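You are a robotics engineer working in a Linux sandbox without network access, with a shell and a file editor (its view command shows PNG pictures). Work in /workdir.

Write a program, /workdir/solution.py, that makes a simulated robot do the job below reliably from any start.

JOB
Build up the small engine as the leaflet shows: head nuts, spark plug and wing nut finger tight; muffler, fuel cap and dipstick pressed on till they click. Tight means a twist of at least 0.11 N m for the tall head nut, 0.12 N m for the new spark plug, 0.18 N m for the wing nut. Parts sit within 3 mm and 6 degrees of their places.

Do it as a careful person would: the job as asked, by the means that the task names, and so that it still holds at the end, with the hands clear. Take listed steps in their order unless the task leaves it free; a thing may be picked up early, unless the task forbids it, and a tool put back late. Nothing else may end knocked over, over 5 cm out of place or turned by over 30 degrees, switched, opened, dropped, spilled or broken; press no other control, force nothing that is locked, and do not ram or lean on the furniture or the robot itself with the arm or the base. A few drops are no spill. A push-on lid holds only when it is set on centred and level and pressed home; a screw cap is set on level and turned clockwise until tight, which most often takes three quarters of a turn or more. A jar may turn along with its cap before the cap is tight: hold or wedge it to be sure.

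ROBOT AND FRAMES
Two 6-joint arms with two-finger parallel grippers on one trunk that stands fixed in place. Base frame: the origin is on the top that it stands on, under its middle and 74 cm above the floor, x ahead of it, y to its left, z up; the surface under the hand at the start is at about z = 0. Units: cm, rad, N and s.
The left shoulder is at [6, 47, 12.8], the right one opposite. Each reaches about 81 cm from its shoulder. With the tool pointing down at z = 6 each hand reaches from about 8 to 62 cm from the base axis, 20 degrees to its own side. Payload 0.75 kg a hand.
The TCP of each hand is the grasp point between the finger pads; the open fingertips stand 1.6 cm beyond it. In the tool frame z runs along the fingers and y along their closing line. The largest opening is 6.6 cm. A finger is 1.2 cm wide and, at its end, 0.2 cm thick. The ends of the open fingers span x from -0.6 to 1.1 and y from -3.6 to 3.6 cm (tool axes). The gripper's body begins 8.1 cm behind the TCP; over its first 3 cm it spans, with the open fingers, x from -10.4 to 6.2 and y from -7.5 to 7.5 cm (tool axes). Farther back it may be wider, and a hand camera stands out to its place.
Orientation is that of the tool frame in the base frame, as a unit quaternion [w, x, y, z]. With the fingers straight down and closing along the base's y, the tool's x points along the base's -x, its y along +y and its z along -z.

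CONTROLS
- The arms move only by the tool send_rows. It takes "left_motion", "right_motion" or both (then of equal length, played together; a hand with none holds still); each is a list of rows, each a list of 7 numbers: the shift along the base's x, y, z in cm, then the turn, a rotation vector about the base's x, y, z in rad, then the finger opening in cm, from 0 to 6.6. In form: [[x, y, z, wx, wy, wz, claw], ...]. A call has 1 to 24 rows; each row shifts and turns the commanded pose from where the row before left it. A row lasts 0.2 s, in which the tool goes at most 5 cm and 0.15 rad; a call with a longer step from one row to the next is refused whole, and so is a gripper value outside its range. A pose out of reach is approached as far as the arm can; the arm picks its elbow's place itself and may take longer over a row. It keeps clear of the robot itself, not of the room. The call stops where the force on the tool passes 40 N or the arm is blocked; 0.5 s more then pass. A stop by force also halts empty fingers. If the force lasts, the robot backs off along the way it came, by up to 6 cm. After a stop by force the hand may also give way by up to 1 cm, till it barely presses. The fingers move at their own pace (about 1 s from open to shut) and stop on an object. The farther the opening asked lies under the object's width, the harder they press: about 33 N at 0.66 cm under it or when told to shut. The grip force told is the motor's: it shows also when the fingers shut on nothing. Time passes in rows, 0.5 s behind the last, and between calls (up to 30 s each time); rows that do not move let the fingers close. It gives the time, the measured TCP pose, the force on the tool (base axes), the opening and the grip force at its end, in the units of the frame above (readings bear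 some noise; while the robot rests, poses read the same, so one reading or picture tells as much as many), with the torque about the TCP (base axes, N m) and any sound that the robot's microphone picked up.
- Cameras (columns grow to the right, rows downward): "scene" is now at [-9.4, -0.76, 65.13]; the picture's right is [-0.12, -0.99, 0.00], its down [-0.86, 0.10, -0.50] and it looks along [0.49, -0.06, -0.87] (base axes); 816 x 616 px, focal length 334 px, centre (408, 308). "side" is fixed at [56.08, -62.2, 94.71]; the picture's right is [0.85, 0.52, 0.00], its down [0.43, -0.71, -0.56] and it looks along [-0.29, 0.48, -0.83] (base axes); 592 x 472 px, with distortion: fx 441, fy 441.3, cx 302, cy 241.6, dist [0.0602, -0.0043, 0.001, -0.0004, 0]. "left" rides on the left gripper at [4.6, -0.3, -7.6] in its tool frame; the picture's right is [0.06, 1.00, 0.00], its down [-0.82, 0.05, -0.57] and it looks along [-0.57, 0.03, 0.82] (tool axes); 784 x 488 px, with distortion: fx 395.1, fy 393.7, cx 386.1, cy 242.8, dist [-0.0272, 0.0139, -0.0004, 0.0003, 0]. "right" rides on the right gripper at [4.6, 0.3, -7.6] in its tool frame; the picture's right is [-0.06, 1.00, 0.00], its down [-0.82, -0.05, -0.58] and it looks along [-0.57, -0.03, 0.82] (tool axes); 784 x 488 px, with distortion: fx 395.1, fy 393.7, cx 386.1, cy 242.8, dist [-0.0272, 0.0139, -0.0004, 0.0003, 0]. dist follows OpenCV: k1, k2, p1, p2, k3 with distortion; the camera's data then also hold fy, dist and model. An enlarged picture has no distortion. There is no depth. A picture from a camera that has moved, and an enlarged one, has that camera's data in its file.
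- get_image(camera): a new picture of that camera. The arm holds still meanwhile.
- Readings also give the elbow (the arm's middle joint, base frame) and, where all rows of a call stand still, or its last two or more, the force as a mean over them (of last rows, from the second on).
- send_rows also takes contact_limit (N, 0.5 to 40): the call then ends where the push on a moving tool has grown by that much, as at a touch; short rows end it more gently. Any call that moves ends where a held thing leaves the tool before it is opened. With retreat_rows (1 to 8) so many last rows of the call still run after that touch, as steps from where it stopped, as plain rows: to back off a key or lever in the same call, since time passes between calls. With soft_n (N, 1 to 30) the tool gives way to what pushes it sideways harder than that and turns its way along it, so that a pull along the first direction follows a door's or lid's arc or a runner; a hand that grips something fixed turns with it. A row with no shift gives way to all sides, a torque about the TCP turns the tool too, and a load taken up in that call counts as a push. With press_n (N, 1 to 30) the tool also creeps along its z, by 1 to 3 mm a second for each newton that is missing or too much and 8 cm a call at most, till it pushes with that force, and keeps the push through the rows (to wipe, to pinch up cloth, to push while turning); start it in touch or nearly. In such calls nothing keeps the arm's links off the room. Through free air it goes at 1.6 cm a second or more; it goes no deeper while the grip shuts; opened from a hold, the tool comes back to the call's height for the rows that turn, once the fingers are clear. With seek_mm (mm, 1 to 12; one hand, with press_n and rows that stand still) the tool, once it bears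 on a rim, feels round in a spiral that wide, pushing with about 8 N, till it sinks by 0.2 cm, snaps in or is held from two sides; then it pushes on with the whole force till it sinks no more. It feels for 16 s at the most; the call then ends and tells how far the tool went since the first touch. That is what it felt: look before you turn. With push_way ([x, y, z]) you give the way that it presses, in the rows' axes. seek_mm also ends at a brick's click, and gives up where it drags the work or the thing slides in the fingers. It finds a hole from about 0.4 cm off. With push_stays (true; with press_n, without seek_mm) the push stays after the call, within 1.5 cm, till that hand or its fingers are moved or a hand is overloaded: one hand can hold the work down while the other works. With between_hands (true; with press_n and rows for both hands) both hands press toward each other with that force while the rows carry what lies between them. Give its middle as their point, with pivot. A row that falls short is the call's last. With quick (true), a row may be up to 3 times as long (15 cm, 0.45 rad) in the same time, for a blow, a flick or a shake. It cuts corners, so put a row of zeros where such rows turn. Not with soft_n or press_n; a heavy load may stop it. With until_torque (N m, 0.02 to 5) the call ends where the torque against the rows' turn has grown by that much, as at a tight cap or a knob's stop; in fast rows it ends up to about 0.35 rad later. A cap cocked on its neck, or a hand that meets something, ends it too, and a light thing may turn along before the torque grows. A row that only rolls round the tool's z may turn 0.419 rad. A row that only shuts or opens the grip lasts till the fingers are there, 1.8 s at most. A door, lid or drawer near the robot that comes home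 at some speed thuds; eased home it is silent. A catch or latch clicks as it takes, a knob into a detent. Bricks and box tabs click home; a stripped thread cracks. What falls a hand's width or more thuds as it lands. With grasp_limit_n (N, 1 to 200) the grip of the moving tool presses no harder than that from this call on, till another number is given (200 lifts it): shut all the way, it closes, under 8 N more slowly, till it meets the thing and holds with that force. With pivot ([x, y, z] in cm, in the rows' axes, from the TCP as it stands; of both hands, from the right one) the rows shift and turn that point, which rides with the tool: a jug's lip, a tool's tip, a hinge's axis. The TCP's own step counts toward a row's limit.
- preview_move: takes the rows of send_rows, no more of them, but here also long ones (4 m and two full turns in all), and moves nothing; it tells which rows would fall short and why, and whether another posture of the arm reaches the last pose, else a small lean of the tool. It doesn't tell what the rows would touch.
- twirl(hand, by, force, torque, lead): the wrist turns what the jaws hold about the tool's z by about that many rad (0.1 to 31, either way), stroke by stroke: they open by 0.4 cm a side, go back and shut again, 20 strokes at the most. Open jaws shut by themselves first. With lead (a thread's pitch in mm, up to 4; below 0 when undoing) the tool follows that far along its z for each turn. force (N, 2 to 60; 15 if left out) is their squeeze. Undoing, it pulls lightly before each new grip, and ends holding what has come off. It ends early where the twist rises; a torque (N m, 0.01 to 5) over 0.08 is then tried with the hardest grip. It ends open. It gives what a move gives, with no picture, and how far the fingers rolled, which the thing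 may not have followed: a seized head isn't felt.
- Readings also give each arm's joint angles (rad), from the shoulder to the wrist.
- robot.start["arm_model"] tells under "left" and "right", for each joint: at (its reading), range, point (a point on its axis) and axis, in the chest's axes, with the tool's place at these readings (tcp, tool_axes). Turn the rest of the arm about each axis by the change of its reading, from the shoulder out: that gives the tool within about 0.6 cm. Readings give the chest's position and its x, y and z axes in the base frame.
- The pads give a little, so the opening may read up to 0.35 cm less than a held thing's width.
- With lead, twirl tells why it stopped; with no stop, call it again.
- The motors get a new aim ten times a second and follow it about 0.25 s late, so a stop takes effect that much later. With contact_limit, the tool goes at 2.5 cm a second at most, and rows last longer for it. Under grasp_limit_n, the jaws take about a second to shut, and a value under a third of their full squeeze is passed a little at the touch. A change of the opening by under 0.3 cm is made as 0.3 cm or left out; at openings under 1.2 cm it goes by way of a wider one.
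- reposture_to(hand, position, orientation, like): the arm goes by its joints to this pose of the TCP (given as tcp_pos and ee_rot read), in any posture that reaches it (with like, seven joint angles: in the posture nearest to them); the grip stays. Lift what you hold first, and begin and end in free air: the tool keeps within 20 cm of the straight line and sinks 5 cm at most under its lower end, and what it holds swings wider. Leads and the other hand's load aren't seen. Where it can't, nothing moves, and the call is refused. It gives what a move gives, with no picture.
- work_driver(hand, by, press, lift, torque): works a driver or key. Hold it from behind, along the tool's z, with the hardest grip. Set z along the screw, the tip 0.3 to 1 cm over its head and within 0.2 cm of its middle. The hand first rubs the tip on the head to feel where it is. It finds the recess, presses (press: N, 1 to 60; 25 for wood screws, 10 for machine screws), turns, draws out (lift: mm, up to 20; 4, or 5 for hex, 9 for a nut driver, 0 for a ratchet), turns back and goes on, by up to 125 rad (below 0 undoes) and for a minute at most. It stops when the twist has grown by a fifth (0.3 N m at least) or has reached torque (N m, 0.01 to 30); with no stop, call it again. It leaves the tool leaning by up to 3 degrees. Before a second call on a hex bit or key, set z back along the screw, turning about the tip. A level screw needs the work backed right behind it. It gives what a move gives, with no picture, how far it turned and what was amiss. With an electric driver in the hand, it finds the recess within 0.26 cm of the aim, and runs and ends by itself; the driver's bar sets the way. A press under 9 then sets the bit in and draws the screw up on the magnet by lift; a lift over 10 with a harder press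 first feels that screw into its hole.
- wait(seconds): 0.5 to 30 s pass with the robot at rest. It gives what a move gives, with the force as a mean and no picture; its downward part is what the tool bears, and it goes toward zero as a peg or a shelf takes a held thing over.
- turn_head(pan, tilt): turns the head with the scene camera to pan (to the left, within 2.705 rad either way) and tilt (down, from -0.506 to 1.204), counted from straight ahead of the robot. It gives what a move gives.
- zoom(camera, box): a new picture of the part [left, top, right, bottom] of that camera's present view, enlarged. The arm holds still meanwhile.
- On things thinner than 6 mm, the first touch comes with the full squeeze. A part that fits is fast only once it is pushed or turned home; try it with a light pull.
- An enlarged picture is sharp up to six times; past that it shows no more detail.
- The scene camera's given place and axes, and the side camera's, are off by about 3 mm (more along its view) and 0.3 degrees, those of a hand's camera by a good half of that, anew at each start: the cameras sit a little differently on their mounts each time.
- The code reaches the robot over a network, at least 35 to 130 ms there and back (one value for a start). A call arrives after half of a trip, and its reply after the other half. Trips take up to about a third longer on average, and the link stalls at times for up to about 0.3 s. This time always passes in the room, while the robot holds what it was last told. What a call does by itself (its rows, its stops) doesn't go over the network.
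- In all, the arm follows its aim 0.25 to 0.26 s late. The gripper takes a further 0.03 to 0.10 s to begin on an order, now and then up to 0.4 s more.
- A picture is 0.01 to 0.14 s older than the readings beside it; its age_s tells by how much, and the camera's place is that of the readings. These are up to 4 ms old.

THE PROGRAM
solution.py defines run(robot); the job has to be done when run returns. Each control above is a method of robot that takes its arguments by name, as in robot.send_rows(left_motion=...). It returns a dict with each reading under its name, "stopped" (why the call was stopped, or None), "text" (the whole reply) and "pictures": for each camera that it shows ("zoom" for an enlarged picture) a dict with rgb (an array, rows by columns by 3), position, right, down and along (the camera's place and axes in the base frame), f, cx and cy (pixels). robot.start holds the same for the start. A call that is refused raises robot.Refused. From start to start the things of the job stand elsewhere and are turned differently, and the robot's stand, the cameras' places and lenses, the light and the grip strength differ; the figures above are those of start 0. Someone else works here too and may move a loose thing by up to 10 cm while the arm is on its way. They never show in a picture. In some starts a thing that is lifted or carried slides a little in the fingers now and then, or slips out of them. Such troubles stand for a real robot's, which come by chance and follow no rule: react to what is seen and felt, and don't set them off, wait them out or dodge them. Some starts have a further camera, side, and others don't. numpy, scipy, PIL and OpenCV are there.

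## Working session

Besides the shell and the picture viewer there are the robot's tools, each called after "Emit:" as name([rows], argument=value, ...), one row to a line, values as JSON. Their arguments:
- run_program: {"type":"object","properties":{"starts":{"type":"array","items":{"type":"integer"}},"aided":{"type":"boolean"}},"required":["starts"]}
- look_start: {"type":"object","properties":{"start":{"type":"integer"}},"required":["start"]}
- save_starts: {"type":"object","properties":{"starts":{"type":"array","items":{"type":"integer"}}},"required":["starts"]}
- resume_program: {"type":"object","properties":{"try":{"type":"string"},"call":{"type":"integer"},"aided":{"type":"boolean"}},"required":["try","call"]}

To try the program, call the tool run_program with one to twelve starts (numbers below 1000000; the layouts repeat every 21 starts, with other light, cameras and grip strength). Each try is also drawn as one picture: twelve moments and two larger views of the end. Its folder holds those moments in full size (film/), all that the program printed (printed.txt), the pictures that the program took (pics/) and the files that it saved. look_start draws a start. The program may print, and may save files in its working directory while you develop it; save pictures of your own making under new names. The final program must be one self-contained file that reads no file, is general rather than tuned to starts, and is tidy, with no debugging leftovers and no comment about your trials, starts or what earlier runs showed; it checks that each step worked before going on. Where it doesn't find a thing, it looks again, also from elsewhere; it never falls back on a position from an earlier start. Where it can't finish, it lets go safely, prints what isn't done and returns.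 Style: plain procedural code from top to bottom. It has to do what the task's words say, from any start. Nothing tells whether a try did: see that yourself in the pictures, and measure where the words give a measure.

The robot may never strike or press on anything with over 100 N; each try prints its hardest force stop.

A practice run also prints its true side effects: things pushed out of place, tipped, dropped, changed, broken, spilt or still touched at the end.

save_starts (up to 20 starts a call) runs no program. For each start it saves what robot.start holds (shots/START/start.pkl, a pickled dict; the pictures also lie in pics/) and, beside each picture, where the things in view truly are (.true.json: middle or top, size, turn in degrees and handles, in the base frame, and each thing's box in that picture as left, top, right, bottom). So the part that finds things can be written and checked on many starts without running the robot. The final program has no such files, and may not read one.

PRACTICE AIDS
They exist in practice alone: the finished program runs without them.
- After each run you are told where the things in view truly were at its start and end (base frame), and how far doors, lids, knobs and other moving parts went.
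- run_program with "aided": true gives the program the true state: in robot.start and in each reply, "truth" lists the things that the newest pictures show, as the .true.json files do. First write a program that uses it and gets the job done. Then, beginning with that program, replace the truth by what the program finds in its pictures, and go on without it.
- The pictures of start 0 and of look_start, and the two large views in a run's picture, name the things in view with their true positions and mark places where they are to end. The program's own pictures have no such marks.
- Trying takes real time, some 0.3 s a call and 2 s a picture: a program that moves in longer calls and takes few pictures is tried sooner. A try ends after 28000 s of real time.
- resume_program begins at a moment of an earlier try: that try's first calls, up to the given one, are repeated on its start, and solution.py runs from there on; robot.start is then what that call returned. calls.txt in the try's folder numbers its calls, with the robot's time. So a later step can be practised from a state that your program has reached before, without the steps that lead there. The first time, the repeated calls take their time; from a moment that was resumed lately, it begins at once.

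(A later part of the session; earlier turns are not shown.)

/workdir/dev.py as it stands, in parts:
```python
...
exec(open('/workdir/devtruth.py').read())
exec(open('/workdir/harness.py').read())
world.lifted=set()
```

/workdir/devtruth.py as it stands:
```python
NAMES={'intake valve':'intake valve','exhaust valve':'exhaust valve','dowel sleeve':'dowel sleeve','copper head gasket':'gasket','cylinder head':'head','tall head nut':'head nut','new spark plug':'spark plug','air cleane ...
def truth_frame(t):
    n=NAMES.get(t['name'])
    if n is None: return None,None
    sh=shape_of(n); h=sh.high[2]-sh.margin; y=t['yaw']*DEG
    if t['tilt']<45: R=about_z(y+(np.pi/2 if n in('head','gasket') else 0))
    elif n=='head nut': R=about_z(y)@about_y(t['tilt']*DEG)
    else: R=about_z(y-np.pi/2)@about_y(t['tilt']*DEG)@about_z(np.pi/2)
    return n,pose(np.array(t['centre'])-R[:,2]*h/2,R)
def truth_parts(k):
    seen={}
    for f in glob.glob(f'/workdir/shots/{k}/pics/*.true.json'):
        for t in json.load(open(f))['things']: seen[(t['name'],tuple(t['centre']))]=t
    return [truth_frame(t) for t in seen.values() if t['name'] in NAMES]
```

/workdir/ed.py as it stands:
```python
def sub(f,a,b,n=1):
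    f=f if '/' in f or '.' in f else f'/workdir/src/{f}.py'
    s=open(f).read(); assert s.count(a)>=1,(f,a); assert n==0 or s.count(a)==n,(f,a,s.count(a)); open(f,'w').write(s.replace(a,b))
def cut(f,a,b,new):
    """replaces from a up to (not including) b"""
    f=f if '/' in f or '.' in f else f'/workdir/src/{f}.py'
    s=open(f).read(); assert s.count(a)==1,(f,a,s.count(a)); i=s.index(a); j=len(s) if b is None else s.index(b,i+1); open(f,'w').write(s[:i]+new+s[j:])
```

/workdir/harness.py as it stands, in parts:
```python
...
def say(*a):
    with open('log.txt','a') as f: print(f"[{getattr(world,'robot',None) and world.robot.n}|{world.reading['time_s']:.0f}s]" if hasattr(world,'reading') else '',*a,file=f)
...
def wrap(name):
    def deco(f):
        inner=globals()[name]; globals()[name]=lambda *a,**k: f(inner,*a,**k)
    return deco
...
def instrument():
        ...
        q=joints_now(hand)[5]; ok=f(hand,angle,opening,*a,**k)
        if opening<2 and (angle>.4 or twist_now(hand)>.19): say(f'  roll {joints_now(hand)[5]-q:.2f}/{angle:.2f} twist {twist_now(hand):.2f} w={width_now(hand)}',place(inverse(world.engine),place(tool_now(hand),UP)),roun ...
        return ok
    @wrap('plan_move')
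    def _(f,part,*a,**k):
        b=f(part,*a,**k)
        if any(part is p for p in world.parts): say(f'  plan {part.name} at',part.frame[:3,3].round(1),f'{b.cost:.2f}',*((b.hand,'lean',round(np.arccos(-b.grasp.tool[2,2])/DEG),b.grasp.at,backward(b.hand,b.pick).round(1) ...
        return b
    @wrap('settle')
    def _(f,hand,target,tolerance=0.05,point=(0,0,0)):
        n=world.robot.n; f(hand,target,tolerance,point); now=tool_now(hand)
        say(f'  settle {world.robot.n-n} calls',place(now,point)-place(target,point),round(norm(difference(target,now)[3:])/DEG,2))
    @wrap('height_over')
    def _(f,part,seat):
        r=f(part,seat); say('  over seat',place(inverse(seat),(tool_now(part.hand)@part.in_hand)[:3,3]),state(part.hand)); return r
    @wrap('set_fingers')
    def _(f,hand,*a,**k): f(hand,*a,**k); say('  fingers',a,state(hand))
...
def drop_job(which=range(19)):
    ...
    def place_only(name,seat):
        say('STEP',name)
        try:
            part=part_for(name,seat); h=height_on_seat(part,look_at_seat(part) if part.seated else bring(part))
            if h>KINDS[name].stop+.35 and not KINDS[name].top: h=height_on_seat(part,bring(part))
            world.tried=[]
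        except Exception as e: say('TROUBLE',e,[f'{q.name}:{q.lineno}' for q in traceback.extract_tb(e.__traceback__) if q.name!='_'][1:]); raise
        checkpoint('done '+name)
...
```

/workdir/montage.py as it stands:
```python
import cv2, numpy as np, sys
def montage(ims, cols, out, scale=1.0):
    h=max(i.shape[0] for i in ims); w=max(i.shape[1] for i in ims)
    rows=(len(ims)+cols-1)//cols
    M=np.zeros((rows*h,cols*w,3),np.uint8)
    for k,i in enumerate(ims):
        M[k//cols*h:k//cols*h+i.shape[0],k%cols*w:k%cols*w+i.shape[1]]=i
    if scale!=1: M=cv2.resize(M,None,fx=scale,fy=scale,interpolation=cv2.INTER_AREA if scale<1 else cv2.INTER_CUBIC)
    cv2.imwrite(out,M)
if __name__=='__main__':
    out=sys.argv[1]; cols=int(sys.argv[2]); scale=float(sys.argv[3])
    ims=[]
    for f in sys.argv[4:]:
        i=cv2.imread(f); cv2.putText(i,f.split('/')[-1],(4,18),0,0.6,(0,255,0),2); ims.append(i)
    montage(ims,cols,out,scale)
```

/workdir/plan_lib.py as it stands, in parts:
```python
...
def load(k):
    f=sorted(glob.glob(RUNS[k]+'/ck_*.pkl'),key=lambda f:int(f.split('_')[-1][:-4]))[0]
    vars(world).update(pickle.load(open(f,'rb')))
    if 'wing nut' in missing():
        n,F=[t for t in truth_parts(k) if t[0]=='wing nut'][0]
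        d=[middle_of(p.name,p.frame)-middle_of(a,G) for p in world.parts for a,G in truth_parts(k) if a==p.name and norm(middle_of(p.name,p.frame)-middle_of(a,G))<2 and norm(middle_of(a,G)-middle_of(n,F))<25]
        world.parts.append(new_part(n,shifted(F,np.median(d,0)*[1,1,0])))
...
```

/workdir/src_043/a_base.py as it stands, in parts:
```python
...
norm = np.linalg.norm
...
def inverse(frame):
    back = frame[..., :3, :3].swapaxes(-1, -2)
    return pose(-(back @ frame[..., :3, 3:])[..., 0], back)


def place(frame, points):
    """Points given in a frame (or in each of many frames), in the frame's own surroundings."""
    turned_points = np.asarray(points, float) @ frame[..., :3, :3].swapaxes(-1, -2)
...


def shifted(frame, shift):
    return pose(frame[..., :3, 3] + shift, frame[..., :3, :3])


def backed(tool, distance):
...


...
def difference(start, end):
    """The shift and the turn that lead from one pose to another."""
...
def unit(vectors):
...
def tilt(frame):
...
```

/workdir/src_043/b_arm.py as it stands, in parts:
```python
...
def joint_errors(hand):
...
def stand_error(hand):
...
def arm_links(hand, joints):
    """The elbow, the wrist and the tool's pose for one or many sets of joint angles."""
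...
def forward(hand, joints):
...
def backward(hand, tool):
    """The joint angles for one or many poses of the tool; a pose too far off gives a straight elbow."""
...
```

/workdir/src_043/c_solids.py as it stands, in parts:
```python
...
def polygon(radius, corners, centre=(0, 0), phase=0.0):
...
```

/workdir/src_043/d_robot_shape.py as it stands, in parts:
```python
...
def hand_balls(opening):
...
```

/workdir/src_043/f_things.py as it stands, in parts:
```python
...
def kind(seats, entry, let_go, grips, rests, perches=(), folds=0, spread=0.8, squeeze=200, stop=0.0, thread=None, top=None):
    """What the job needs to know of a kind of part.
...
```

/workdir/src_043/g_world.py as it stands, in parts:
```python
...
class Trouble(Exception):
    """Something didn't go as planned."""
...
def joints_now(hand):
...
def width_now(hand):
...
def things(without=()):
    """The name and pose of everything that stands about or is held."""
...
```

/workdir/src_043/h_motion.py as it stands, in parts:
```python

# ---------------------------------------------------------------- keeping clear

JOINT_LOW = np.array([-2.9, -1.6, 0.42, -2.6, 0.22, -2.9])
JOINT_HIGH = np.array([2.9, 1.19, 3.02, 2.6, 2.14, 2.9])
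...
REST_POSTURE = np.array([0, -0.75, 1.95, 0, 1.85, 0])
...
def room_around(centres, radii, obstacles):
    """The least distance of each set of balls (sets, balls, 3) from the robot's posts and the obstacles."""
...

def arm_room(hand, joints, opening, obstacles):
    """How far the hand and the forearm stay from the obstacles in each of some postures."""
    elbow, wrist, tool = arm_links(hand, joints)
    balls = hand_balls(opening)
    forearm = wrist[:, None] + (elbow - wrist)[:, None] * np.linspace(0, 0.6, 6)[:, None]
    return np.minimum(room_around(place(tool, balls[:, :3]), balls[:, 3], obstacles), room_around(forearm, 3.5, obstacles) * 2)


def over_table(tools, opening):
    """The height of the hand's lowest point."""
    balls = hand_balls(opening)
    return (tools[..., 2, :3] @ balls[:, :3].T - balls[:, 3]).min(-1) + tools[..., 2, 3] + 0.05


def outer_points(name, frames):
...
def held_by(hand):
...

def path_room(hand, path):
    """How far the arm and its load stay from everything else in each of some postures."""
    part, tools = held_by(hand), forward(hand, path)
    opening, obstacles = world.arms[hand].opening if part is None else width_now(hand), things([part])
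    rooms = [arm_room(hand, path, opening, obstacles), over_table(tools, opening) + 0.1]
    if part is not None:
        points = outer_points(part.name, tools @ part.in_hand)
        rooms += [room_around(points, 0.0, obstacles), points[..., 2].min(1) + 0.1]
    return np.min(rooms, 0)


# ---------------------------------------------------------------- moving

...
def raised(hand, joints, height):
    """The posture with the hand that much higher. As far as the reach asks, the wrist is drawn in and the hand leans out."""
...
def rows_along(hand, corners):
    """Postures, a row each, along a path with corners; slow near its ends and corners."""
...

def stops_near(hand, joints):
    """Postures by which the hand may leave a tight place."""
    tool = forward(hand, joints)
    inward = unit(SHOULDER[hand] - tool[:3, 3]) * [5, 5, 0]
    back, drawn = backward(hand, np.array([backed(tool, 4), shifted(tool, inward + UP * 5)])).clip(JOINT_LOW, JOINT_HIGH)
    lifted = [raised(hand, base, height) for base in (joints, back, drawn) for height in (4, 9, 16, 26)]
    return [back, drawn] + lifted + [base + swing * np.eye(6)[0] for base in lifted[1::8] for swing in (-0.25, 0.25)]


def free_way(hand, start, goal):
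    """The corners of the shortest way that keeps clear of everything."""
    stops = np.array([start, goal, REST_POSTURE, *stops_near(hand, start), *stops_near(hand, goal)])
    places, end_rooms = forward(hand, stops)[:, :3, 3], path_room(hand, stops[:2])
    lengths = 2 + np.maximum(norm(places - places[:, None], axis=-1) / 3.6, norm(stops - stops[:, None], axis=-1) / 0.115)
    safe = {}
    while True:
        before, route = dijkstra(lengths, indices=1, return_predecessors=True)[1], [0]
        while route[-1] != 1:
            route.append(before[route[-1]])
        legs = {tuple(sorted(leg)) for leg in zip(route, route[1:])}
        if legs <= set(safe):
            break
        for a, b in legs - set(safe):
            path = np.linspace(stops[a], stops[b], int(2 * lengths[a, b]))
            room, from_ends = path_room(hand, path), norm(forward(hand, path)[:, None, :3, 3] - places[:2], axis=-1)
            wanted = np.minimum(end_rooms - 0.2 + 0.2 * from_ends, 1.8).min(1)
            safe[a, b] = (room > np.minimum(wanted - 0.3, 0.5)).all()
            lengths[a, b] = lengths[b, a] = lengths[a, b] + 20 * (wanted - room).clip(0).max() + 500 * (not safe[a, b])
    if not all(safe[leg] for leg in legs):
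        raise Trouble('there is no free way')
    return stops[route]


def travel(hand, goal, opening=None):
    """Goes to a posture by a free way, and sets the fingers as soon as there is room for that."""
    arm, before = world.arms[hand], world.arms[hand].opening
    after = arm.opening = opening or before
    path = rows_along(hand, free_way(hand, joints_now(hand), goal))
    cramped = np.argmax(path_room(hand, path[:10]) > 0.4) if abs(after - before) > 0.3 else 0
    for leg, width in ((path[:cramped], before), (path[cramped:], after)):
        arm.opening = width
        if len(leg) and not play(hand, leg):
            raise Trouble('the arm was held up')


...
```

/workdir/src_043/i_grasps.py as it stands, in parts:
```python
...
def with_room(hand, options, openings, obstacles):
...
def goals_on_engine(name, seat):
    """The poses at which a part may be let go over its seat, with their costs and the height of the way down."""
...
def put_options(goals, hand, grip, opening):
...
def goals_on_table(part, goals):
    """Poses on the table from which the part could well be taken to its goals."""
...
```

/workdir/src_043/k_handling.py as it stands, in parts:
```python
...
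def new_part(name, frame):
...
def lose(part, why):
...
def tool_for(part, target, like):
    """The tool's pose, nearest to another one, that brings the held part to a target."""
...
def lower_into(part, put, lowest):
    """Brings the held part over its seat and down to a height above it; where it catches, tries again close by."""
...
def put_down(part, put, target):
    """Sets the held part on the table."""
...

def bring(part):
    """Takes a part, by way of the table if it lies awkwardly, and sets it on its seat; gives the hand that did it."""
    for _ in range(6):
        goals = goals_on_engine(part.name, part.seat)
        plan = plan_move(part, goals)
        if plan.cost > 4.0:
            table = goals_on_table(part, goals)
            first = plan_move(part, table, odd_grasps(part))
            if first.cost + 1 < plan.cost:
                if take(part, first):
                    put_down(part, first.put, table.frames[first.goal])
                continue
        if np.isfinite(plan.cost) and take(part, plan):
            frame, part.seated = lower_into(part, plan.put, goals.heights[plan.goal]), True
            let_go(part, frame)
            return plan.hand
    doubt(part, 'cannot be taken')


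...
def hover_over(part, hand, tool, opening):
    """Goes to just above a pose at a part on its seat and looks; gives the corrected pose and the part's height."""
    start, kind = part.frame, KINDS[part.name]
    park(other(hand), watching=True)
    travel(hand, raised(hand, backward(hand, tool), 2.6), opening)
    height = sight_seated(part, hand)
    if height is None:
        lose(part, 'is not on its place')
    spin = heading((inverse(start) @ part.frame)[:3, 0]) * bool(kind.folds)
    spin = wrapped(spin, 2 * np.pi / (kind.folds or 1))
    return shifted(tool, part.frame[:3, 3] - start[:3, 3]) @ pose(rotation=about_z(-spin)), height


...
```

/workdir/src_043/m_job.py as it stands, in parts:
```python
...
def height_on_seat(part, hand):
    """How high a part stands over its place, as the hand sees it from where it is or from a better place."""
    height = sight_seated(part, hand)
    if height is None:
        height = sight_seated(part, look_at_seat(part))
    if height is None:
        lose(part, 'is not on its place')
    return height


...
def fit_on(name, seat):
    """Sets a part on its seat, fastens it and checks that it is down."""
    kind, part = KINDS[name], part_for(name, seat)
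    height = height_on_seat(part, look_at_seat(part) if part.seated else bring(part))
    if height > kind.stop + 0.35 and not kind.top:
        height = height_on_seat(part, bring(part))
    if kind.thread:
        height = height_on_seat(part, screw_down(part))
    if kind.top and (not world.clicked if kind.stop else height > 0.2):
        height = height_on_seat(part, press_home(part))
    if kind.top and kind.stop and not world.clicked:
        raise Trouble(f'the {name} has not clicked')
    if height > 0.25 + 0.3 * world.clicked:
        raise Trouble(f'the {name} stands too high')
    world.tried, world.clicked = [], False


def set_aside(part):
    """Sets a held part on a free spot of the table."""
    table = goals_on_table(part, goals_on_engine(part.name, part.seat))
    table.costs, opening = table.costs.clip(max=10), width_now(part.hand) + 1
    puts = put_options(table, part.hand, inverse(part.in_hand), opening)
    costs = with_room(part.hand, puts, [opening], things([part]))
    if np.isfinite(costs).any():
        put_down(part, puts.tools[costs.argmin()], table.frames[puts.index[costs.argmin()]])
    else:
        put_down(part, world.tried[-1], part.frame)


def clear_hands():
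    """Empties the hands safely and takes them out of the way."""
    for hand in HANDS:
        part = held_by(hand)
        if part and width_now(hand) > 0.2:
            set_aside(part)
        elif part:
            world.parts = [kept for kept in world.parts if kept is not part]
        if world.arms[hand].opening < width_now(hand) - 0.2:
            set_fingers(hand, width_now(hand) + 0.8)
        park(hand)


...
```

```bash
cd /workdir && sed -n 125,200p src/f_things.py | cut -c1-220; cat runs/0[34]*_start*/log.txt | grep -a " seated " | awk '{k=""; for(i=3;i<=NF;i++){ if($i=="score"){h=$(i-1); break} }; for(j=3;j<i-1;j++) k=k"_"$j; if(h!="None") print k,h,$NF}' | python3 -c "
import sys,collections,numpy as np
D=collections.defaultdict(list)
for l in sys.stdin:
    k,h,t=l.split(); D[k].append((float(h),float(t)))
for k,v in D.items():
    v=np.array(v); print(k,len(v),'h',np.percentile(v[:,0],[0,5,25,50,75,95,100]).round(2),'tilt',np.percentile(v[:,1],[50,90,97,100]).round(1))
"
```

```text
    return SimpleNamespace(seats=[pose(seat) for seat in seats], entry=entry, let_go=let_go, grips=grips, rests=rests,
                           poses=[*rests, *perches], folds=folds, spread=spread, squeeze=squeeze, stop=stop, thread=thread, top=top)


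def grip(at, width, depth, cost=0.0, closing=(0, 1, 0), sink=0.0):
    """A place on a part (or a height on its axis) that is held so far beyond the TCP.

    Dear grips only serve to shift the part. In a narrow gap, the fingers sink further once they are nearly shut.
    """
    return SimpleNamespace(at=np.array(at if np.ndim(at) else UP * at, float), width=width, depth=depth, cost=cost,
                           closing=closing, sink=sink)


def thread(pitch, twist, hold, shut=0.0, play=0.0):
    """A thread's pitch, the twist (N m) to which it is tightened, and the grip for turning.

    Fingers that push against wings only shut so far, and have some play before they meet them.
    """
    return SimpleNamespace(pitch=pitch, twist=twist, hold=hold, shut=shut, play=play)


DEAR, CROSSWISE = 1.0, (1, 0, 0)
UPRIGHT, LYING, UPSIDE_DOWN = (0, 0), (90, 0), (180, 0)


def valve_kind(name, lean, radius):
    grips = [grip(3.7, 0.58, 1.25), grip(4.8, 0.58, 1.25, 0.8), grip(1.8, 0.58, 1.25, DEAR), grip(6.85, 2 * radius, 1.2, DEAR)]
    return kind([(*SEATS[name][:2], DECK - 7)], 6.0, [4.4, 4.9, 3.5], grips, [(lean, 0)], [UPSIDE_DOWN], spread=2 * radius, top=7.0)


KINDS = {  # in the leaflet's order
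    'intake valve': valve_kind('intake valve', 82.3, 1.2),
    'exhaust valve': valve_kind('exhaust valve', 84.0, 1.0),
    'dowel sleeve': kind([(*stud, DECK - 0.7) for stud in STUDS[:2]], 3.93, [0.4, 0.9, 1.6],
                         [grip(0.85, 1.2, 1.25), grip(0.7, 1.4, 1.25, DEAR, UP)], [UPRIGHT, LYING]),
    'gasket': kind([(0, 0, DECK)], 3.23, [0.55, 0.9],
                   [grip((0, -4.25, 0.1), 1.9, 1.2)] + [grip((x, -0.2, 0.1), 3.0, 1.2, 0, CROSSWISE) for x in (-3.2, 3.2)],
                   [UPRIGHT], folds=1, spread=0.6, squeeze=15),
    'head': kind([(0, 0, HEAD_FOOT)], 3.03, [0.0], [grip((0, -0.08, 2.75), 4.94, 1.35, sink=0.45)], [UPRIGHT], folds=1, spread=0.1),
    'head nut': kind([(*stud, HEAD_FOOT + BOSS) for stud in STUDS], 1.03, [0.45],
                     [grip(1.9, 1.73, 1.15), grip(1.4, 2.8, 1.15, DEAR, UP)], [UPRIGHT, (97, 0)], [UPSIDE_DOWN],
                     folds=6, stop=0.75, thread=thread(0.125, 0.2, grip(1.9, 1.73, 0.85))),
    'spark plug': kind([(*PLUG_HOLE, HEAD_FOOT + PLUG_BOSS - 1.25)], 1.25, [0.3],
                       [grip(2.1, 2.3, 1.05), grip(4.0, 1.22, 1.2, DEAR)], [(97, 0)], [UPRIGHT], folds=6,
                       stop=0.51, thread=thread(0.125, 0.22, grip(2.05, 2.42, 1.0))),
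    'pan': kind([(*CARBURETTOR, 15.0)], 5.2, [0.0], [grip(0.8, 5.8, 1.1)], [UPRIGHT], [UPSIDE_DOWN]),
    'element': kind([(*CARBURETTOR, 15.3)], 4.9, [0.0], [grip(3.2, 5.1, 1.0)], [UPRIGHT], [LYING], squeeze=15),
    'lid': kind([(*CARBURETTOR, 18.0)], 1.3, [0.0], [grip(0.65, 5.8, 1.2)], [UPRIGHT], [UPSIDE_DOWN]),
    'wing nut': kind([(*CARBURETTOR, 19.2)], 1.0, [0.45],
                     [grip(1.25, 3.54, 1.15, 0, CROSSWISE), grip((0, 0.45, 0.46), 0.92, 1.25, DEAR, UP),
                      grip((1.27, 0, 1.55), 0.9, 1.15, DEAR + 0.5, CROSSWISE)], [UPRIGHT, (90, 20), (90, -20), (117, 0)], [LYING],
                     folds=2, stop=0.6, thread=thread(0.1, 0.28, grip(1.25, 3.6, 0.85), 1.65, 0.6)),
    'strainer': kind([(*NECK, 12.7)], 3.0, [0.5, 1.0], [grip(3.1, 3.4, 1.2), grip(0.8, 2.66, 1.1, DEAR)],
                     [UPRIGHT, (82, 0)], [UPSIDE_DOWN], squeeze=15),
    'fuel cap': kind([(*NECK, 14.5)], 1.2, [0.4], [grip(1.1, 4.7, 1.0)], [UPRIGHT], [UPSIDE_DOWN], stop=0.4, top=2.0),
    'dipstick': kind([(*OIL_TUBE, 5.8)], 7.7, [0.5], [grip(8.8, 2.3, 0.9), grip(7.2, 1.16, 1.2, DEAR), grip(4.0, 0.38, 1.3, DEAR + 0.5)],
                     [(83, 0)], stop=0.25, top=10.0),
    'muffler': kind([(*SPIGOT, 12.8)], 1.7, [0.5], [grip(3.7, 4.18, 0.8), grip(5.7, 4.18, 0.8, 0.1)],
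                    [UPRIGHT, LYING], [UPSIDE_DOWN], stop=0.25, top=7.5),
}

TINTS = {  # how much brighter and redder than the table (logarithms)
    'intake valve': (-0.4, 0.05), 'exhaust valve': (-1.0, 0.36), 'dowel sleeve': (-0.52, 0.27), 'gasket': (-1.0, 0.95),
    'head': (-0.47, 0), 'head nut': (-1.0, 0), 'spark plug': (-0.2, 0), 'pan': (-1.05, 0), 'element': (-0.7, 0.65),
    'lid': (-0.65, 0.82), 'wing nut': (-0.4, 0.1), 'strainer': (-0.37, 0), 'fuel cap': (-1.2, 0.03),
    'dipstick': (-0.4, 0.5), 'muffler': (-0.58, 0.07), 'rack': (-0.41, 0.4)}
RACK_FEET = {'spark plug': 2.75, 'dipstick': 0.3}
_head_nut 330 h [-0.13 -0.05 -0.01  0.72  0.73  0.75  0.79] tilt [0.5 0.9 1.3 1.7]
_muffler 81 h [-0.05 -0.02  0.03  0.11  0.14  0.25  0.64] tilt [0.2 0.7 0.8 1.1]
_dipstick 72 h [0.03 0.06 0.09 0.17 0.19 0.23 0.34] tilt [0.5 0.8 0.9 0.9]
_dowel_sleeve 76 h [-0.73 -0.02  0.    0.    0.01  0.03  0.03] tilt [0.4 0.6 0.7 0.9]
_intake_valve 37 h [-0.09 -0.08 -0.07 -0.06 -0.04  0.06  0.08] tilt [0.6 1.6 1.7 1.8]
_wing_nut 77 h [-0.04 -0.03  0.01  0.57  0.59  0.64  1.07] tilt [0.4 0.8 1.  1.8]
_gasket 46 h [-0.19 -0.08 -0.06 -0.06 -0.05  0.63  0.63] tilt [0.3 5.7 5.7 5.7]
_head 35 h [-0.27 -0.12 -0.11 -0.09 -0.08  0.95  2.54] tilt [0.2 0.6 1.6 4.4]
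_exhaust_valve 37 h [-0.08  0.03  0.06  0.1   0.1   0.12  2.25] tilt [0.8 1.1 1.4 1.6]
_spark_plug 77 h [0.01 0.03 0.05 0.52 0.53 0.56 0.57] tilt [0.3 0.7 1.  1.8]
_pan 37 h [-0.03 -0.01  0.    0.02  0.03  0.08  0.39] tilt [0.4 0.8 1.5 1.8]
_element 34 h [-0.09 -0.04 -0.01  0.    0.01  0.02  0.19] tilt [0.4 0.8 1.  2.1]
_lid 37 h [-0.04 -0.02 -0.01 -0.01  0.03  0.74  0.97] tilt [0.5 1.  1.5 1.7]
_strainer 30 h [-0.06 -0.04 -0.02  0.01  0.02  0.08  0.1 ] tilt [1.2 1.9 2.  2. ]
_fuel_cap 77 h [0.04 0.07 0.15 0.2  0.24 0.3  0.45] tilt [0.8 1.4 1.7 2.1]
```

```bash
cd /workdir && cat > t_stuck.py <<'E'
from dev import *
def state(run,n,name,hand,held):
    ck=max((f for f in glob.glob(f'runs/{run}/ck_*.pkl') if int(f.split('_')[-1][:-4])<=n),key=lambda f:int(f.split('_')[-1][:-4]))
    vars(world).update(pickle.load(open(ck,'rb')))
    L=pickle.load(open(f'runs/{run}/log.pkl','rb')); world.reading=[r for k,_,_,r in L if k<=n and 'left_tcp_pos' in r][-1]
    d=pickle.load(open(glob.glob(f'runs/{run}/views/{held:04d}_held*')[0],'rb'))
    ps=[p for p in world.parts if p.name==name and not p.seated]
    if ps: p=min(ps,key=lambda p:norm(p.frame[:3,3]-d['frame'][:3,3]))
    else: p=new_part(name,d['frame']); world.parts.append(p)
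    p.hand,p.in_hand,p.frame=hand,inverse(d['tool'])@d['frame'],d['frame']; world.arms[hand].opening=0
    return p
if __name__=='__main__':
  for a in (('044_start3',529,'head nut','right',526),('044_start9',1525,'dipstick','right',1525)):
    p=state(*a); h=a[3]; q=joints_now(h); print(a,q,path_room(h,q[None]),arm_room(h,q[None],width_now(h),things([p])))
    print(' stops',path_room(h,np.array(stops_near(h,q))))
    t=time.time()
    try: w=free_way(h,q,REST_POSTURE); print(w,forward(h,w)[:,:3,3],path_room(h,rows_along(h,w)))
    except Trouble as e: print(e)
    print(time.time()-t)
E
python3 t_stuck.py; grep -n "def polygon" -A4 src/*.py; grep -n "def shifted" -A6 src/a_base.py
```

```text
('044_start3', 529, 'head nut', 'right', 526) [ 1.52  0.44  1.74 -0.43  0.4  -3.05] [-1.15] [-1.15]
 stops [-2.22 -1.35 -1.26 -1.46 -1.52 -1.18 -1.93 -1.78 -1.66 -2.15 -1.21 -1.28 -1.43 -0.91 -0.28 -3.39  2.29 -2.95]
[[ 1.52  0.44  1.74 -0.43  0.4  -3.05]
 [ 1.28  0.1   1.73 -0.25  0.73 -2.9 ]
 [ 0.25 -0.57  1.3   0.    2.14 -0.  ]
 [ 0.   -0.75  1.95  0.    1.85  0.  ]] [[ 11.77   6.72   3.99]
 [ 23.13  -1.    17.99]
 [ 19.72 -43.42  44.54]
 [ 19.68 -46.88  29.87]] [-0.37  1.52  3.    2.72  2.97  2.67  2.29  1.75  0.74  0.59  1.4   1.66  1.66  2.34  3.    3.    3.    3.    3.    3.    3.    3.    3.    3.    3.    3.    3.    3.
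  3.    3.    3.    3.    3.    3.    3.    3.    3.    3.    3.    3.    3.    3.    3.    3.    3.    3.    3.    3.    3.    3.    3.  ]
0.9481678009033203
('044_start9', 1525, 'dipstick', 'right', 1525) [ 0.64  0.59  1.48  0.8   1.01 -1.69] [0.3] [0.53]
 stops [ 0.57  0.76 -0.58 -0.46  1.58  3.    0.63  1.59  3.    3.    1.5   2.81  3.    3.    3.   -1.8   3.   -0.5 ]
there is no free way
0.5336694717407227
src/c_solids.py:28:def polygon(radius, corners, centre=(0, 0), phase=0.0):
src/c_solids.py-29-    angles = phase + np.arange(corners) * 2 * np.pi / corners
src/c_solids.py-30-    return np.c_[np.cos(angles), np.sin(angles)] * radius + centre
src/c_solids.py-31-
src/c_solids.py-32-
62:def shifted(frame, shift):
63-    return pose(frame[..., :3, 3] + shift, frame[..., :3, :3])
64-
65-
66-def backed(tool, distance):
67-    return tool @ pose(-UP * distance)
68-
```

```bash
cd /workdir && python3 - <<'E'
from ed import *
f='src/h_motion.py'
cut(f,'def arm_room(','def over_table(','''def arm_room(hand, joints, opening, obstacles):
    """How far the hand and the forearm stay from the obstacles in each of some postures, and from the post as the robot reckons."""
    elbow, wrist, tool = arm_links(hand, joints)
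    balls, read = hand_balls(opening), shifted(forward(hand, joints - joint_errors(hand)), -stand_error(hand))
    forearm = wrist[:, None] + (elbow - wrist)[:, None] * np.linspace(0, 0.6, 6)[:, None]
    rooms = [room_around(place(tool, balls[:, :3]), balls[:, 3], obstacles), room_around(forearm, 3.5, obstacles) * 2]
    return np.min(rooms + [norm(place(read, balls[balls[:, 3] == 1, :3])[..., :2], axis=-1).min(1) - 3.6], 0)


''')
sub(f,'''    """How far the arm and its load stay from everything else in each of some postures."""''','''    """How far the arm and its load stay from everything else in each of some postures; height over the table counts less."""''')
sub(f,"over_table(tools, opening) + 0.1]\n","0.4 * over_table(tools, opening) + 0.1]\n")
sub(f,"points[..., 2].min(1) + 0.1]","0.4 * points[..., 2].min(1) + 0.1]")
cut(f,'def stops_near(','def travel(','''def stops_near(hand, joints):
    """Postures by which the hand may leave a tight place."""
    tool = forward(hand, joints)
    inward = unit(SHOULDER[hand] - tool[:3, 3]) * [5, 5, 0]
    tools = [backed(tool, 4), shifted(tool, inward + UP * 5), *(shifted(tool, (*aside, 1)) for aside in polygon(3, 6))]
    close = backward(hand, np.array(tools)).clip(JOINT_LOW, JOINT_HIGH)
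    lifted = [raised(hand, base, height) for base in (joints, *close[:2]) for height in (4, 9, 16, 26)]
    return [*close, *lifted] + [base + swing * np.eye(6)[0] for base in lifted[1::8] for swing in (-0.25, 0.25)]


def free_way(hand, start, goal):
    """The corners of the shortest way that keeps well clear of everything, else of one that is no tighter than its ends."""
    stops = np.array([start, goal, REST_POSTURE, *stops_near(hand, start), *stops_near(hand, goal)])
    places, end_rooms = forward(hand, stops)[:, :3, 3], path_room(hand, stops[:2])
    lengths = 2 + np.maximum(norm(places - places[:, None], axis=-1) / 3.6, norm(stops - stops[:, None], axis=-1) / 0.115)
    free = {}
    while True:
        before, route = dijkstra(lengths, indices=1, return_predecessors=True)[1], [0]
        while route[-1] != 1:
            route.append(before[route[-1]])
        legs = {tuple(sorted(leg)) for leg in zip(route, route[1:])}
        if legs <= set(free):
            break
        for a, b in legs - set(free):
            path = np.linspace(stops[a], stops[b], int(2 * lengths[a, b]))
            room, from_ends = path_room(hand, path), norm(forward(hand, path)[:, None, :3, 3] - places[:2], axis=-1)
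            wanted = np.minimum(end_rooms - 0.2 + 0.2 * from_ends, 1.8).min(1)
            tight = (room < np.minimum(wanted - 0.3, 0.5)).any()
            free[a, b] = (room > np.minimum(end_rooms - 0.6 + 0.2 * (from_ends - 6).clip(0), 0.1).min(1)).all()
            lengths[a, b] = lengths[b, a] = lengths[a, b] + 20 * (wanted - room).clip(0).max() + 200 * tight + 2000 * (not free[a, b])
    if not all(free[leg] for leg in legs):
        raise Trouble('there is no free way')
    return stops[route]


''')
E
python3 t_stuck.py
```

```text
('044_start3', 529, 'head nut', 'right', 526) [ 1.52  0.44  1.74 -0.43  0.4  -3.05] [-1.15] [-1.15]
 stops [-2.22 -1.35  1.33  0.91 -1.68 -3.12 -2.65  0.09 -1.26 -1.46 -1.52 -1.18 -1.93 -1.78 -1.7  -2.15 -1.21 -1.28 -1.43 -1.11 -0.28 -3.39  2.29 -3.48]
[[ 1.52  0.44  1.74 -0.43  0.4  -3.05]
 [ 1.28  0.1   1.73 -0.25  0.73 -2.9 ]
 [ 0.25 -0.57  1.3   0.    2.14 -0.  ]
 [ 0.   -0.75  1.95  0.    1.85  0.  ]] [[ 11.77   6.72   3.99]
 [ 23.13  -1.    17.99]
 [ 19.72 -43.42  44.54]
 [ 19.68 -46.88  29.87]] [-0.37  1.52  3.    2.72  2.97  2.67  2.29  1.75  0.74  0.59  1.4   1.66  1.66  2.34  3.    3.    3.    3.    3.    3.    3.    3.    3.    3.    3.    3.    3.    3.
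  3.    3.    3.    3.    3.    3.    3.    3.    3.    3.    3.    3.    3.    3.    3.    3.    3.    3.    3.    3.    3.    3.    3.  ]
1.8305950164794922
('044_start9', 1525, 'dipstick', 'right', 1525) [ 0.64  0.59  1.48  0.8   1.01 -1.69] [0.3] [0.53]
 stops [ 0.57  0.76 -0.17 -0.41 -0.94 -1.99 -1.1  -1.49 -0.58 -0.46  1.58  3.    0.63  1.59  3.    3.    1.5   2.81  3.    3.    3.   -1.8   3.   -0.5 ]
[[ 0.64  0.59  1.48  0.8   1.01 -1.69]
 [-0.04 -0.46  0.89  0.02  2.14 -0.02]
 [ 0.   -0.75  1.95  0.    1.85  0.  ]] [[ 39.71  -6.06   4.74]
 [ 20.75 -46.99  52.96]
 [ 19.29 -46.77  29.8 ]] [-0.11  0.94  2.06  2.21  3.    3.    3.    3.    3.    3.    3.    3.    3.    3.    3.    3.    3.    3.    3.    3.    3.    3.    3.    3.    3.    3.    3.    3.
  3.    3.    3.    3.    3.    3.    3.  ]
0.6808748245239258
```

```bash
cd /workdir && python3 - <<'E'
from ed import *
f='src/h_motion.py'
cut(f,'def path_room(','# ------','''def path_room(hand, path):
    """How far the arm and its load stay from everything else in each of some postures; height over the table counts less."""
    part, tools = held_by(hand), forward(hand, path)
    opening, obstacles = world.arms[hand].opening if part is None else width_now(hand), things([part])
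    room, height = arm_room(hand, path, opening, obstacles), over_table(tools, opening)
    if part is not None:
        points = outer_points(part.name, tools @ part.in_hand)
        room, height = np.minimum(room, room_around(points, 0.0, obstacles)), np.minimum(height, points[..., 2].min(1))
    return np.min([room, height + 0.1, 0.3 * height + 0.6], 0)


''')
f='src/k_handling.py'
sub(f,'''def bring(part):''','''def best_put(part, goals):
    """The tool's pose and the goal that serve best for a held part as it sits in the fingers, if any do."""
    openings = np.minimum(width_now(part.hand) + np.array([0.2, 0.2 + KINDS[part.name].spread]), 6.6)
    puts = put_options(goals, part.hand, inverse(part.in_hand), openings[0])
    costs = with_room(part.hand, puts, openings, things([part]))
    return (puts.tools[costs.argmin()], puts.index[costs.argmin()]) if np.isfinite(costs).any() else (None, None)


def revised(part, plan, goals):
    """The planned pose for putting and its goal, or better ones if the part has shifted in the fingers."""
    change = difference(plan.put, tool_for(part, goals.frames[plan.goal], plan.put))
    put, goal = best_put(part, goals) if norm(change[:3]) > 0.8 or norm(change[3:]) > 0.15 else (plan.put, plan.goal)
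    if put is None:
        raise Trouble(f'the {part.name} sits askew in the fingers')
    return put, goal


def bring(part):''')
sub(f,'''                    put_down(part, first.put, table.frames[first.goal])
''','''                    put, goal = revised(part, first, table)
                    put_down(part, put, table.frames[goal])
''')
sub(f,'''            frame, part.seated = lower_into(part, plan.put, goals.heights[plan.goal]), True
''','''            put, goal = revised(part, plan, goals)
            frame, part.seated = lower_into(part, put, goals.heights[goal]), True
''')
f='src/m_job.py'
cut(f,'def set_aside(','def clear_hands(','''def set_aside(part):
    """Sets a held part on a free spot of the table, else back where it was."""
    table = goals_on_table(part, goals_on_engine(part.name, part.seat))
    table.costs = table.costs.clip(max=10)
    put, goal = best_put(part, table)
    put_down(part, *((world.tried[-1], part.frame) if put is None else (put, table.frames[goal])))


''')
sub(f,'''    """How high a part stands over its place, as the hand sees it from where it is or from a better place."""''','''    """How high a part, or a plate's highest corner, stands over its place, as the hand sees it from where it is or from a better place."""''')
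sub(f,'''        lose(part, 'is not on its place')
    return height
''','''        lose(part, 'is not on its place')
    return height + 5 * tilt(part.frame) * (KINDS[part.name].folds == 1)
''')
sub(f,"if height > kind.stop + 0.35 and not kind.top:","if height > kind.stop + 0.25 and not kind.top:")
sub('harness.py',"if h>KINDS[name].stop+.35 and not KINDS[name].top: h=height_on_seat(part,bring(part))\n            world","if h>KINDS[name].stop+.25 and not KINDS[name].top: h=height_on_seat(part,bring(part))\n            world")
sub('harness.py',"    @wrap('settle')","""    @wrap('revised')
    def _(f,part,plan,goals):
        c=difference(plan.put, tool_for(part, goals.frames[plan.goal], plan.put)); say(f'  revise {norm(c[:3]):.2f} {norm(c[3:]):.2f}'); r=f(part,plan,goals)
        if r[0] is not plan.put: say('  REVISED',backward(part.hand,r[0]))
        return r
    @wrap('settle')""")
E
python3 t_stuck.py | cut -c1-150 | grep -v "^ *3\. "; ./lg 044_start14 1747 1935 | cut -c1-170 | grep -a "muffler" | head -30; python3 - <<'E'
import pickle
L=pickle.load(open('/workdir/runs/044_start14/log.pkl','rb'))
print([ (n,r.get('heard')) for n,_,_,r in L if r.get('heard')])
E
ls runs/044_start14/pics | sed -n '1,3p;$p'; ls runs/044_start14/pics | grep "^10[0-2]" | head -20
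```

```text
('044_start3', 529, 'head nut', 'right', 526) [ 1.52  0.44  1.74 -0.43  0.4  -3.05] [-1.15] [-1.15]
 stops [-2.22 -1.35  1.52  0.91 -1.68 -3.12 -2.65  0.09 -1.26 -1.46 -1.52 -1.18 -1.93 -1.78 -1.7  -2.15 -1.21 -1.28 -1.43 -1.11 -0.28 -3.39  2.29 -3.4
[[ 1.52  0.44  1.74 -0.43  0.4  -3.05]
 [ 1.28  0.1   1.73 -0.25  0.73 -2.9 ]
 [ 0.25 -0.57  1.3   0.    2.14 -0.  ]
 [ 0.   -0.75  1.95  0.    1.85  0.  ]] [[ 11.77   6.72   3.99]
 [ 23.13  -1.    17.99]
 [ 19.72 -43.42  44.54]
 [ 19.68 -46.88  29.87]] [-0.37  1.52  3.    2.72  2.97  2.67  2.29  1.75  0.74  0.59  1.4   1.66  1.66  2.34  3.    3.    3.    3.    3.    3.    3. 
1.990133285522461
('044_start9', 1525, 'dipstick', 'right', 1525) [ 0.64  0.59  1.48  0.8   1.01 -1.69] [0.3] [0.53]
 stops [ 0.57  0.76 -0.17 -0.41 -0.94 -1.99 -1.1  -1.49 -0.58 -0.46  1.58  3.    0.63  1.59  3.    3.    1.5   2.81  3.    3.    3.   -1.8   3.   -0.5
[[ 0.64  0.59  1.48  0.8   1.01 -1.69]
 [-0.04 -0.46  0.89  0.02  2.14 -0.02]
 [ 0.   -0.75  1.95  0.    1.85  0.  ]] [[ 39.71  -6.06   4.74]
 [ 20.75 -46.99  52.96]
 [ 19.29 -46.77  29.8 ]] [-0.11  0.94  2.06  2.21  3.    3.    3.    3.    3.    3.    3.    3.    3.    3.    3.    3.    3.    3.    3.    3.    3. 
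0.7714550495147705
[1747|2221s] found with right missing ['muffler']
[1747|2221s] TROUBLE the muffler is not where it was ['bring:261', 'take:167', 'doubt:24']
[1748|2227s] STEP muffler
[1766|2227s] found with scene missing ['muffler']
[1778|2235s] found with left missing ['muffler']
[1788|2240s] found with left missing ['muffler']
[1798|2249s] found with right missing ['muffler']
[1805|2259s] found with left missing ['muffler']
[1816|2268s] found with left missing ['muffler']
[1822|2278s] found with left missing ['muffler']
[1829|2288s] found with right missing ['muffler']
[1842|2292s] found with right missing ['muffler']
[1851|2304s] found with right missing ['muffler']
[1860|2315s] found with left missing ['muffler']
[1866|2327s] seated muffler None 0.14 n 448 at [-0.01 0.01 -0.01] tilt 0.6
[1866|2327s] find_fallen muffler 69 s [-6.8 -27.6 3.1] 111
[1868|2327s] plan muffler at [-8.5 -24.6 4.5] 2.43 right lean 90 [0. 0. 3.7] [2.2 -0.4 2.7 -0.1 0.4 0.2] [0.5 0.6 1.5 1.6 1.6 1.]
[1871|2366s] part muffler False 0.38 n 150 off [0.93 -1.53 -1.13] [-12.2 -7.5 0.9]
[1873|2366s] blob right [-6. -25.] 284 muffler
[1873|2366s] TROUBLE the muffler is not where it was ['bring:261', 'take:167', 'doubt:24']
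[1874|2372s] STEP muffler
[1875|2372s] plan muffler at [-8.6 -24.1 2.1] 1.69 right lean 75 [0. 0. 3.7] [2.2 -0.3 2.6 -0.1 0.5 0.1] [0.5 0.7 1.1 1.2 1.7 1.2]
[1877|2376s] part muffler 0.72 n 211 off [-0.06 -0.01 -0.01] [0.2 0.1 0.1]
[1882|2380s] part muffler 0.71 n 406 off [-0.06 -0. -0.] [0.1 0.1 0.1]
[1886|2384s] part muffler 0.68 n 599 off [-0.05 -0.01 0.] [0.1 0.1 0.1]
[1890|2387s] held muffler 0.76 (0.76/0.74) n 169 off [0.01 -0.01 -0.03] [-0. -0.5 -0.1] w=4.03
[1896|2401s] held muffler 0.59 (0.59/0.58) n 507 off [0.07 0.04 -0.] [0. 0.1 0.] w=4.03
[1901|2404s] held muffler 0.60 (0.60/0.59) n 482 off [0.01 -0.03 0.01] [0. 0.1 0.] w=4.03
[1914|2416s] seated muffler 0.09 0.57 n 512 at [-0.08 -0. 0.01] tilt 0.4
[1914|2416s] == checkpoint done muffler
[(564, 'thud'), (1004, 'thud'), (1613, 'thud')]
000_left.json
000_left.png
000_right.json
997_zoom.png
1000_right.json
1000_right.png
1003_right.json
1003_right.png
1008_right.json
1008_right.png
100_zoom.json
100_zoom.png
1012_right.json
1012_right.png
1015_right.json
1015_right.png
1016_zoom.json
1016_zoom.png
1017_zoom.json
1017_zoom.png
1021_right.json
1021_right.png
1022_zoom.json
1022_zoom.png
```

View /workdir/runs/044_start14/film.png

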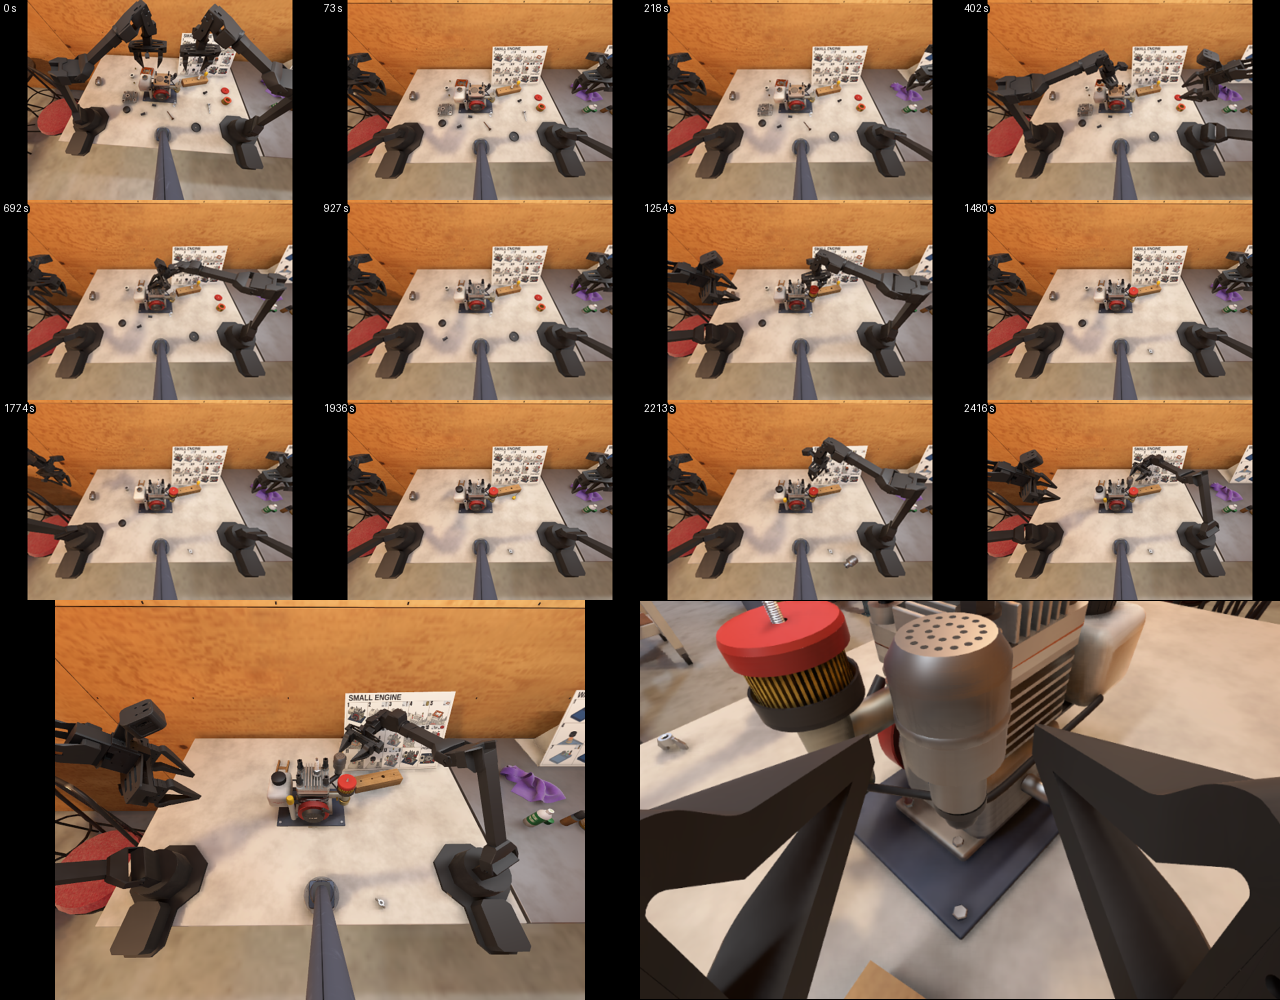

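```bash
cd /workdir && ./lg 044_start14 1006 1430 | cut -c1-170 | grep -a "blob\|found with scene\|wing" | grep -av "found with [lr]" | head -30; python3 - <<'E'
from dev import *
for r in ('044_start14','044_start9','044_start3','044_start17','043_start2','043_start7'):
    f=sorted(glob.glob(f'runs/{r}/ck_*.pkl'))[0]; print(r,pickle.load(open(f,'rb'))['table'].ravel())
E
ls runs/044_start14/pics | grep "scene.png" | sort -n | tr '\n' ' '; cat offline.py | head -40
```

```text
[1006|1331s] DROP wing nut row 4 of 18 hand at [14. -9. 24.] []
[1006|1331s] STEP wing nut
[1029|1331s] found with scene missing ['wing nut']
[1034|1348s] blob right [39. 51.] 264 None
[1035|1348s] blob right [52. -15.] 105 None
[1055|1370s] blob right [-7. -5.] 353 None
[1055|1370s] blob right [-2. -17.] 133 None
[1063|1380s] blob left [-7. 16.] 247 None
[1064|1380s] blob left [-6. 40.] 44 None
[1079|1394s] blob left [-6. 56.] 110 None
[1092|1406s] blob right [-6. -55.] 75 None
[1119|1434s] blob right [41. -27.] 39 None
[1120|1434s] blob right [51. -36.] 66 None
[1125|1442s] seated wing nut None 0.14 n 693 at [0.07 0.03 -0.14] tilt 0.3
[1125|1442s] find_fallen wing nut 99 s [51.5 -35.9 1.2] 40
[1125|1442s] plan wing nut at [50.9 -35.9 0.5] inf
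[1125|1442s] plan wing nut at [50.9 -35.9 0.5] inf
[1125|1442s] plan wing nut at [50.9 -35.9 0.5] inf
[1125|1442s] plan wing nut at [50.9 -35.9 0.5] inf
[1125|1442s] plan wing nut at [50.9 -35.9 0.5] inf
[1125|1442s] plan wing nut at [50.9 -35.9 0.5] inf
[1125|1442s] plan wing nut at [50.9 -35.9 0.5] inf
[1125|1442s] plan wing nut at [50.9 -35.9 0.5] inf
[1125|1442s] plan wing nut at [50.9 -35.9 0.5] inf
[1125|1442s] plan wing nut at [50.9 -35.9 0.5] inf
[1125|1442s] plan wing nut at [50.9 -35.9 0.5] inf
[1125|1442s] plan wing nut at [50.9 -35.9 0.5] inf
[1125|1442s] TROUBLE the wing nut cannot be taken ['bring:265', 'doubt:24']
[1127|1479s] STEP wing nut
[1150|1479s] found with scene missing ['wing nut']
044_start14 [ -7.5 -57.   71.5  61.5]
044_start9 [ -6.5 -57.   71.   62. ]
044_start3 [ -6.5 -57.5  71.   61.5]
044_start17 [ -6.5 -57.   71.   61.5]
043_start2 [ -6.5 -56.5  71.5  62. ]
043_start7 [ -6.5 -56.5  71.5  62. ]
000_scene.png 007_scene.png 009_scene.png 046_scene.png 204_scene.png 205_scene.png 633_scene.png 758_scene.png 835_scene.png 836_scene.png 1083_scene.png 1084_scene.png 1207_scene.png 1263_scene.png 1386_scene.png 1605_scene.png 1606_scene.png 1699_scene.png 1700_scene.png 1833_scene.png from dev import *
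class Fake:
    """Replays the head camera of a survey run."""
    def __init__(s,k,run='024'):
        d=pickle.load(open(f'/workdir/runs/{run}_start{k}/survey.pkl','rb')); s.d=d; s.n=0; s.k=k
        vars(world).update(pickle.load(open(glob.glob(f'/workdir/runs/{run}_start{k}/ck_*.pkl')[0],'rb'))); world.robot=s; world.furniture={}; world.ruled_out=[]
        t0=d['tiles'][0]; s.p={a:b for a,b in t0.items() if a not in('jpg','box')}
        ims=[cv2.imdecode(t['jpg'],1) for t in d['tiles']]; h,w=ims[0].shape[:2]; s.z=w/136
        s.mosaic=np.vstack([np.hstack(ims[r*6:r*6+6])[2*(r>0):][:612] for r in range(5)]); s.truth={i:t for i,t in enumerate(d['truth'])}
        s.whole=d['whole']
    def get_image(s,camera):
        v=s.whole; s.n+=1
        return {'pictures':{'scene':dict(s.p,rgb=v.rgb,f=v.focal[0],cx=v.centre[0]+.5,cy=v.centre[1]+.5)}}
    def zoom(s,camera,box):
        s.n+=1; l,t,r,b=box; k=min(816/(r-l),616/(b-t)); W,H=round((r-l)*k),round((b-t)*k); q=k/s.z; v=s.whole
        src=s.mosaic[int(t*s.z):int(b*s.z),int(l*s.z):int(r*s.z)]
        src=cv2.copyMakeBorder(src,0,int(b*s.z)-int(t*s.z)-src.shape[0],0,0,cv2.BORDER_REPLICATE)
        rgb=cv2.resize(src,(W,H),interpolation=cv2.INTER_AREA)
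        return {'pictures':{'zoom':dict(s.p,rgb=rgb,f=v.focal[0]*k,cx=(v.centre[0]+.5-l)*k,cy=(v.centre[1]+.5-t)*k)}}
```

```bash
cd /workdir && rm -f v/a.png; ls runs/044_start14/ov | grep "^\(1055\|1035\|1120\)"; python3 - <<'E'
import cv2,glob,numpy as np
from montage import montage
fs=sorted(glob.glob('/workdir/runs/044_start14/ov/1055*')+glob.glob('/workdir/runs/044_start14/ov/1120*'))
ims=[cv2.resize(cv2.imread(f),(400,400),interpolation=cv2.INTER_CUBIC) for f in fs]
montage(ims,3,'/workdir/v/a.png')
E
```

```text
1035_65_blob.jpg
1055_66_blob.jpg
1055_67_blob.jpg
1120_73_blob.jpg
```

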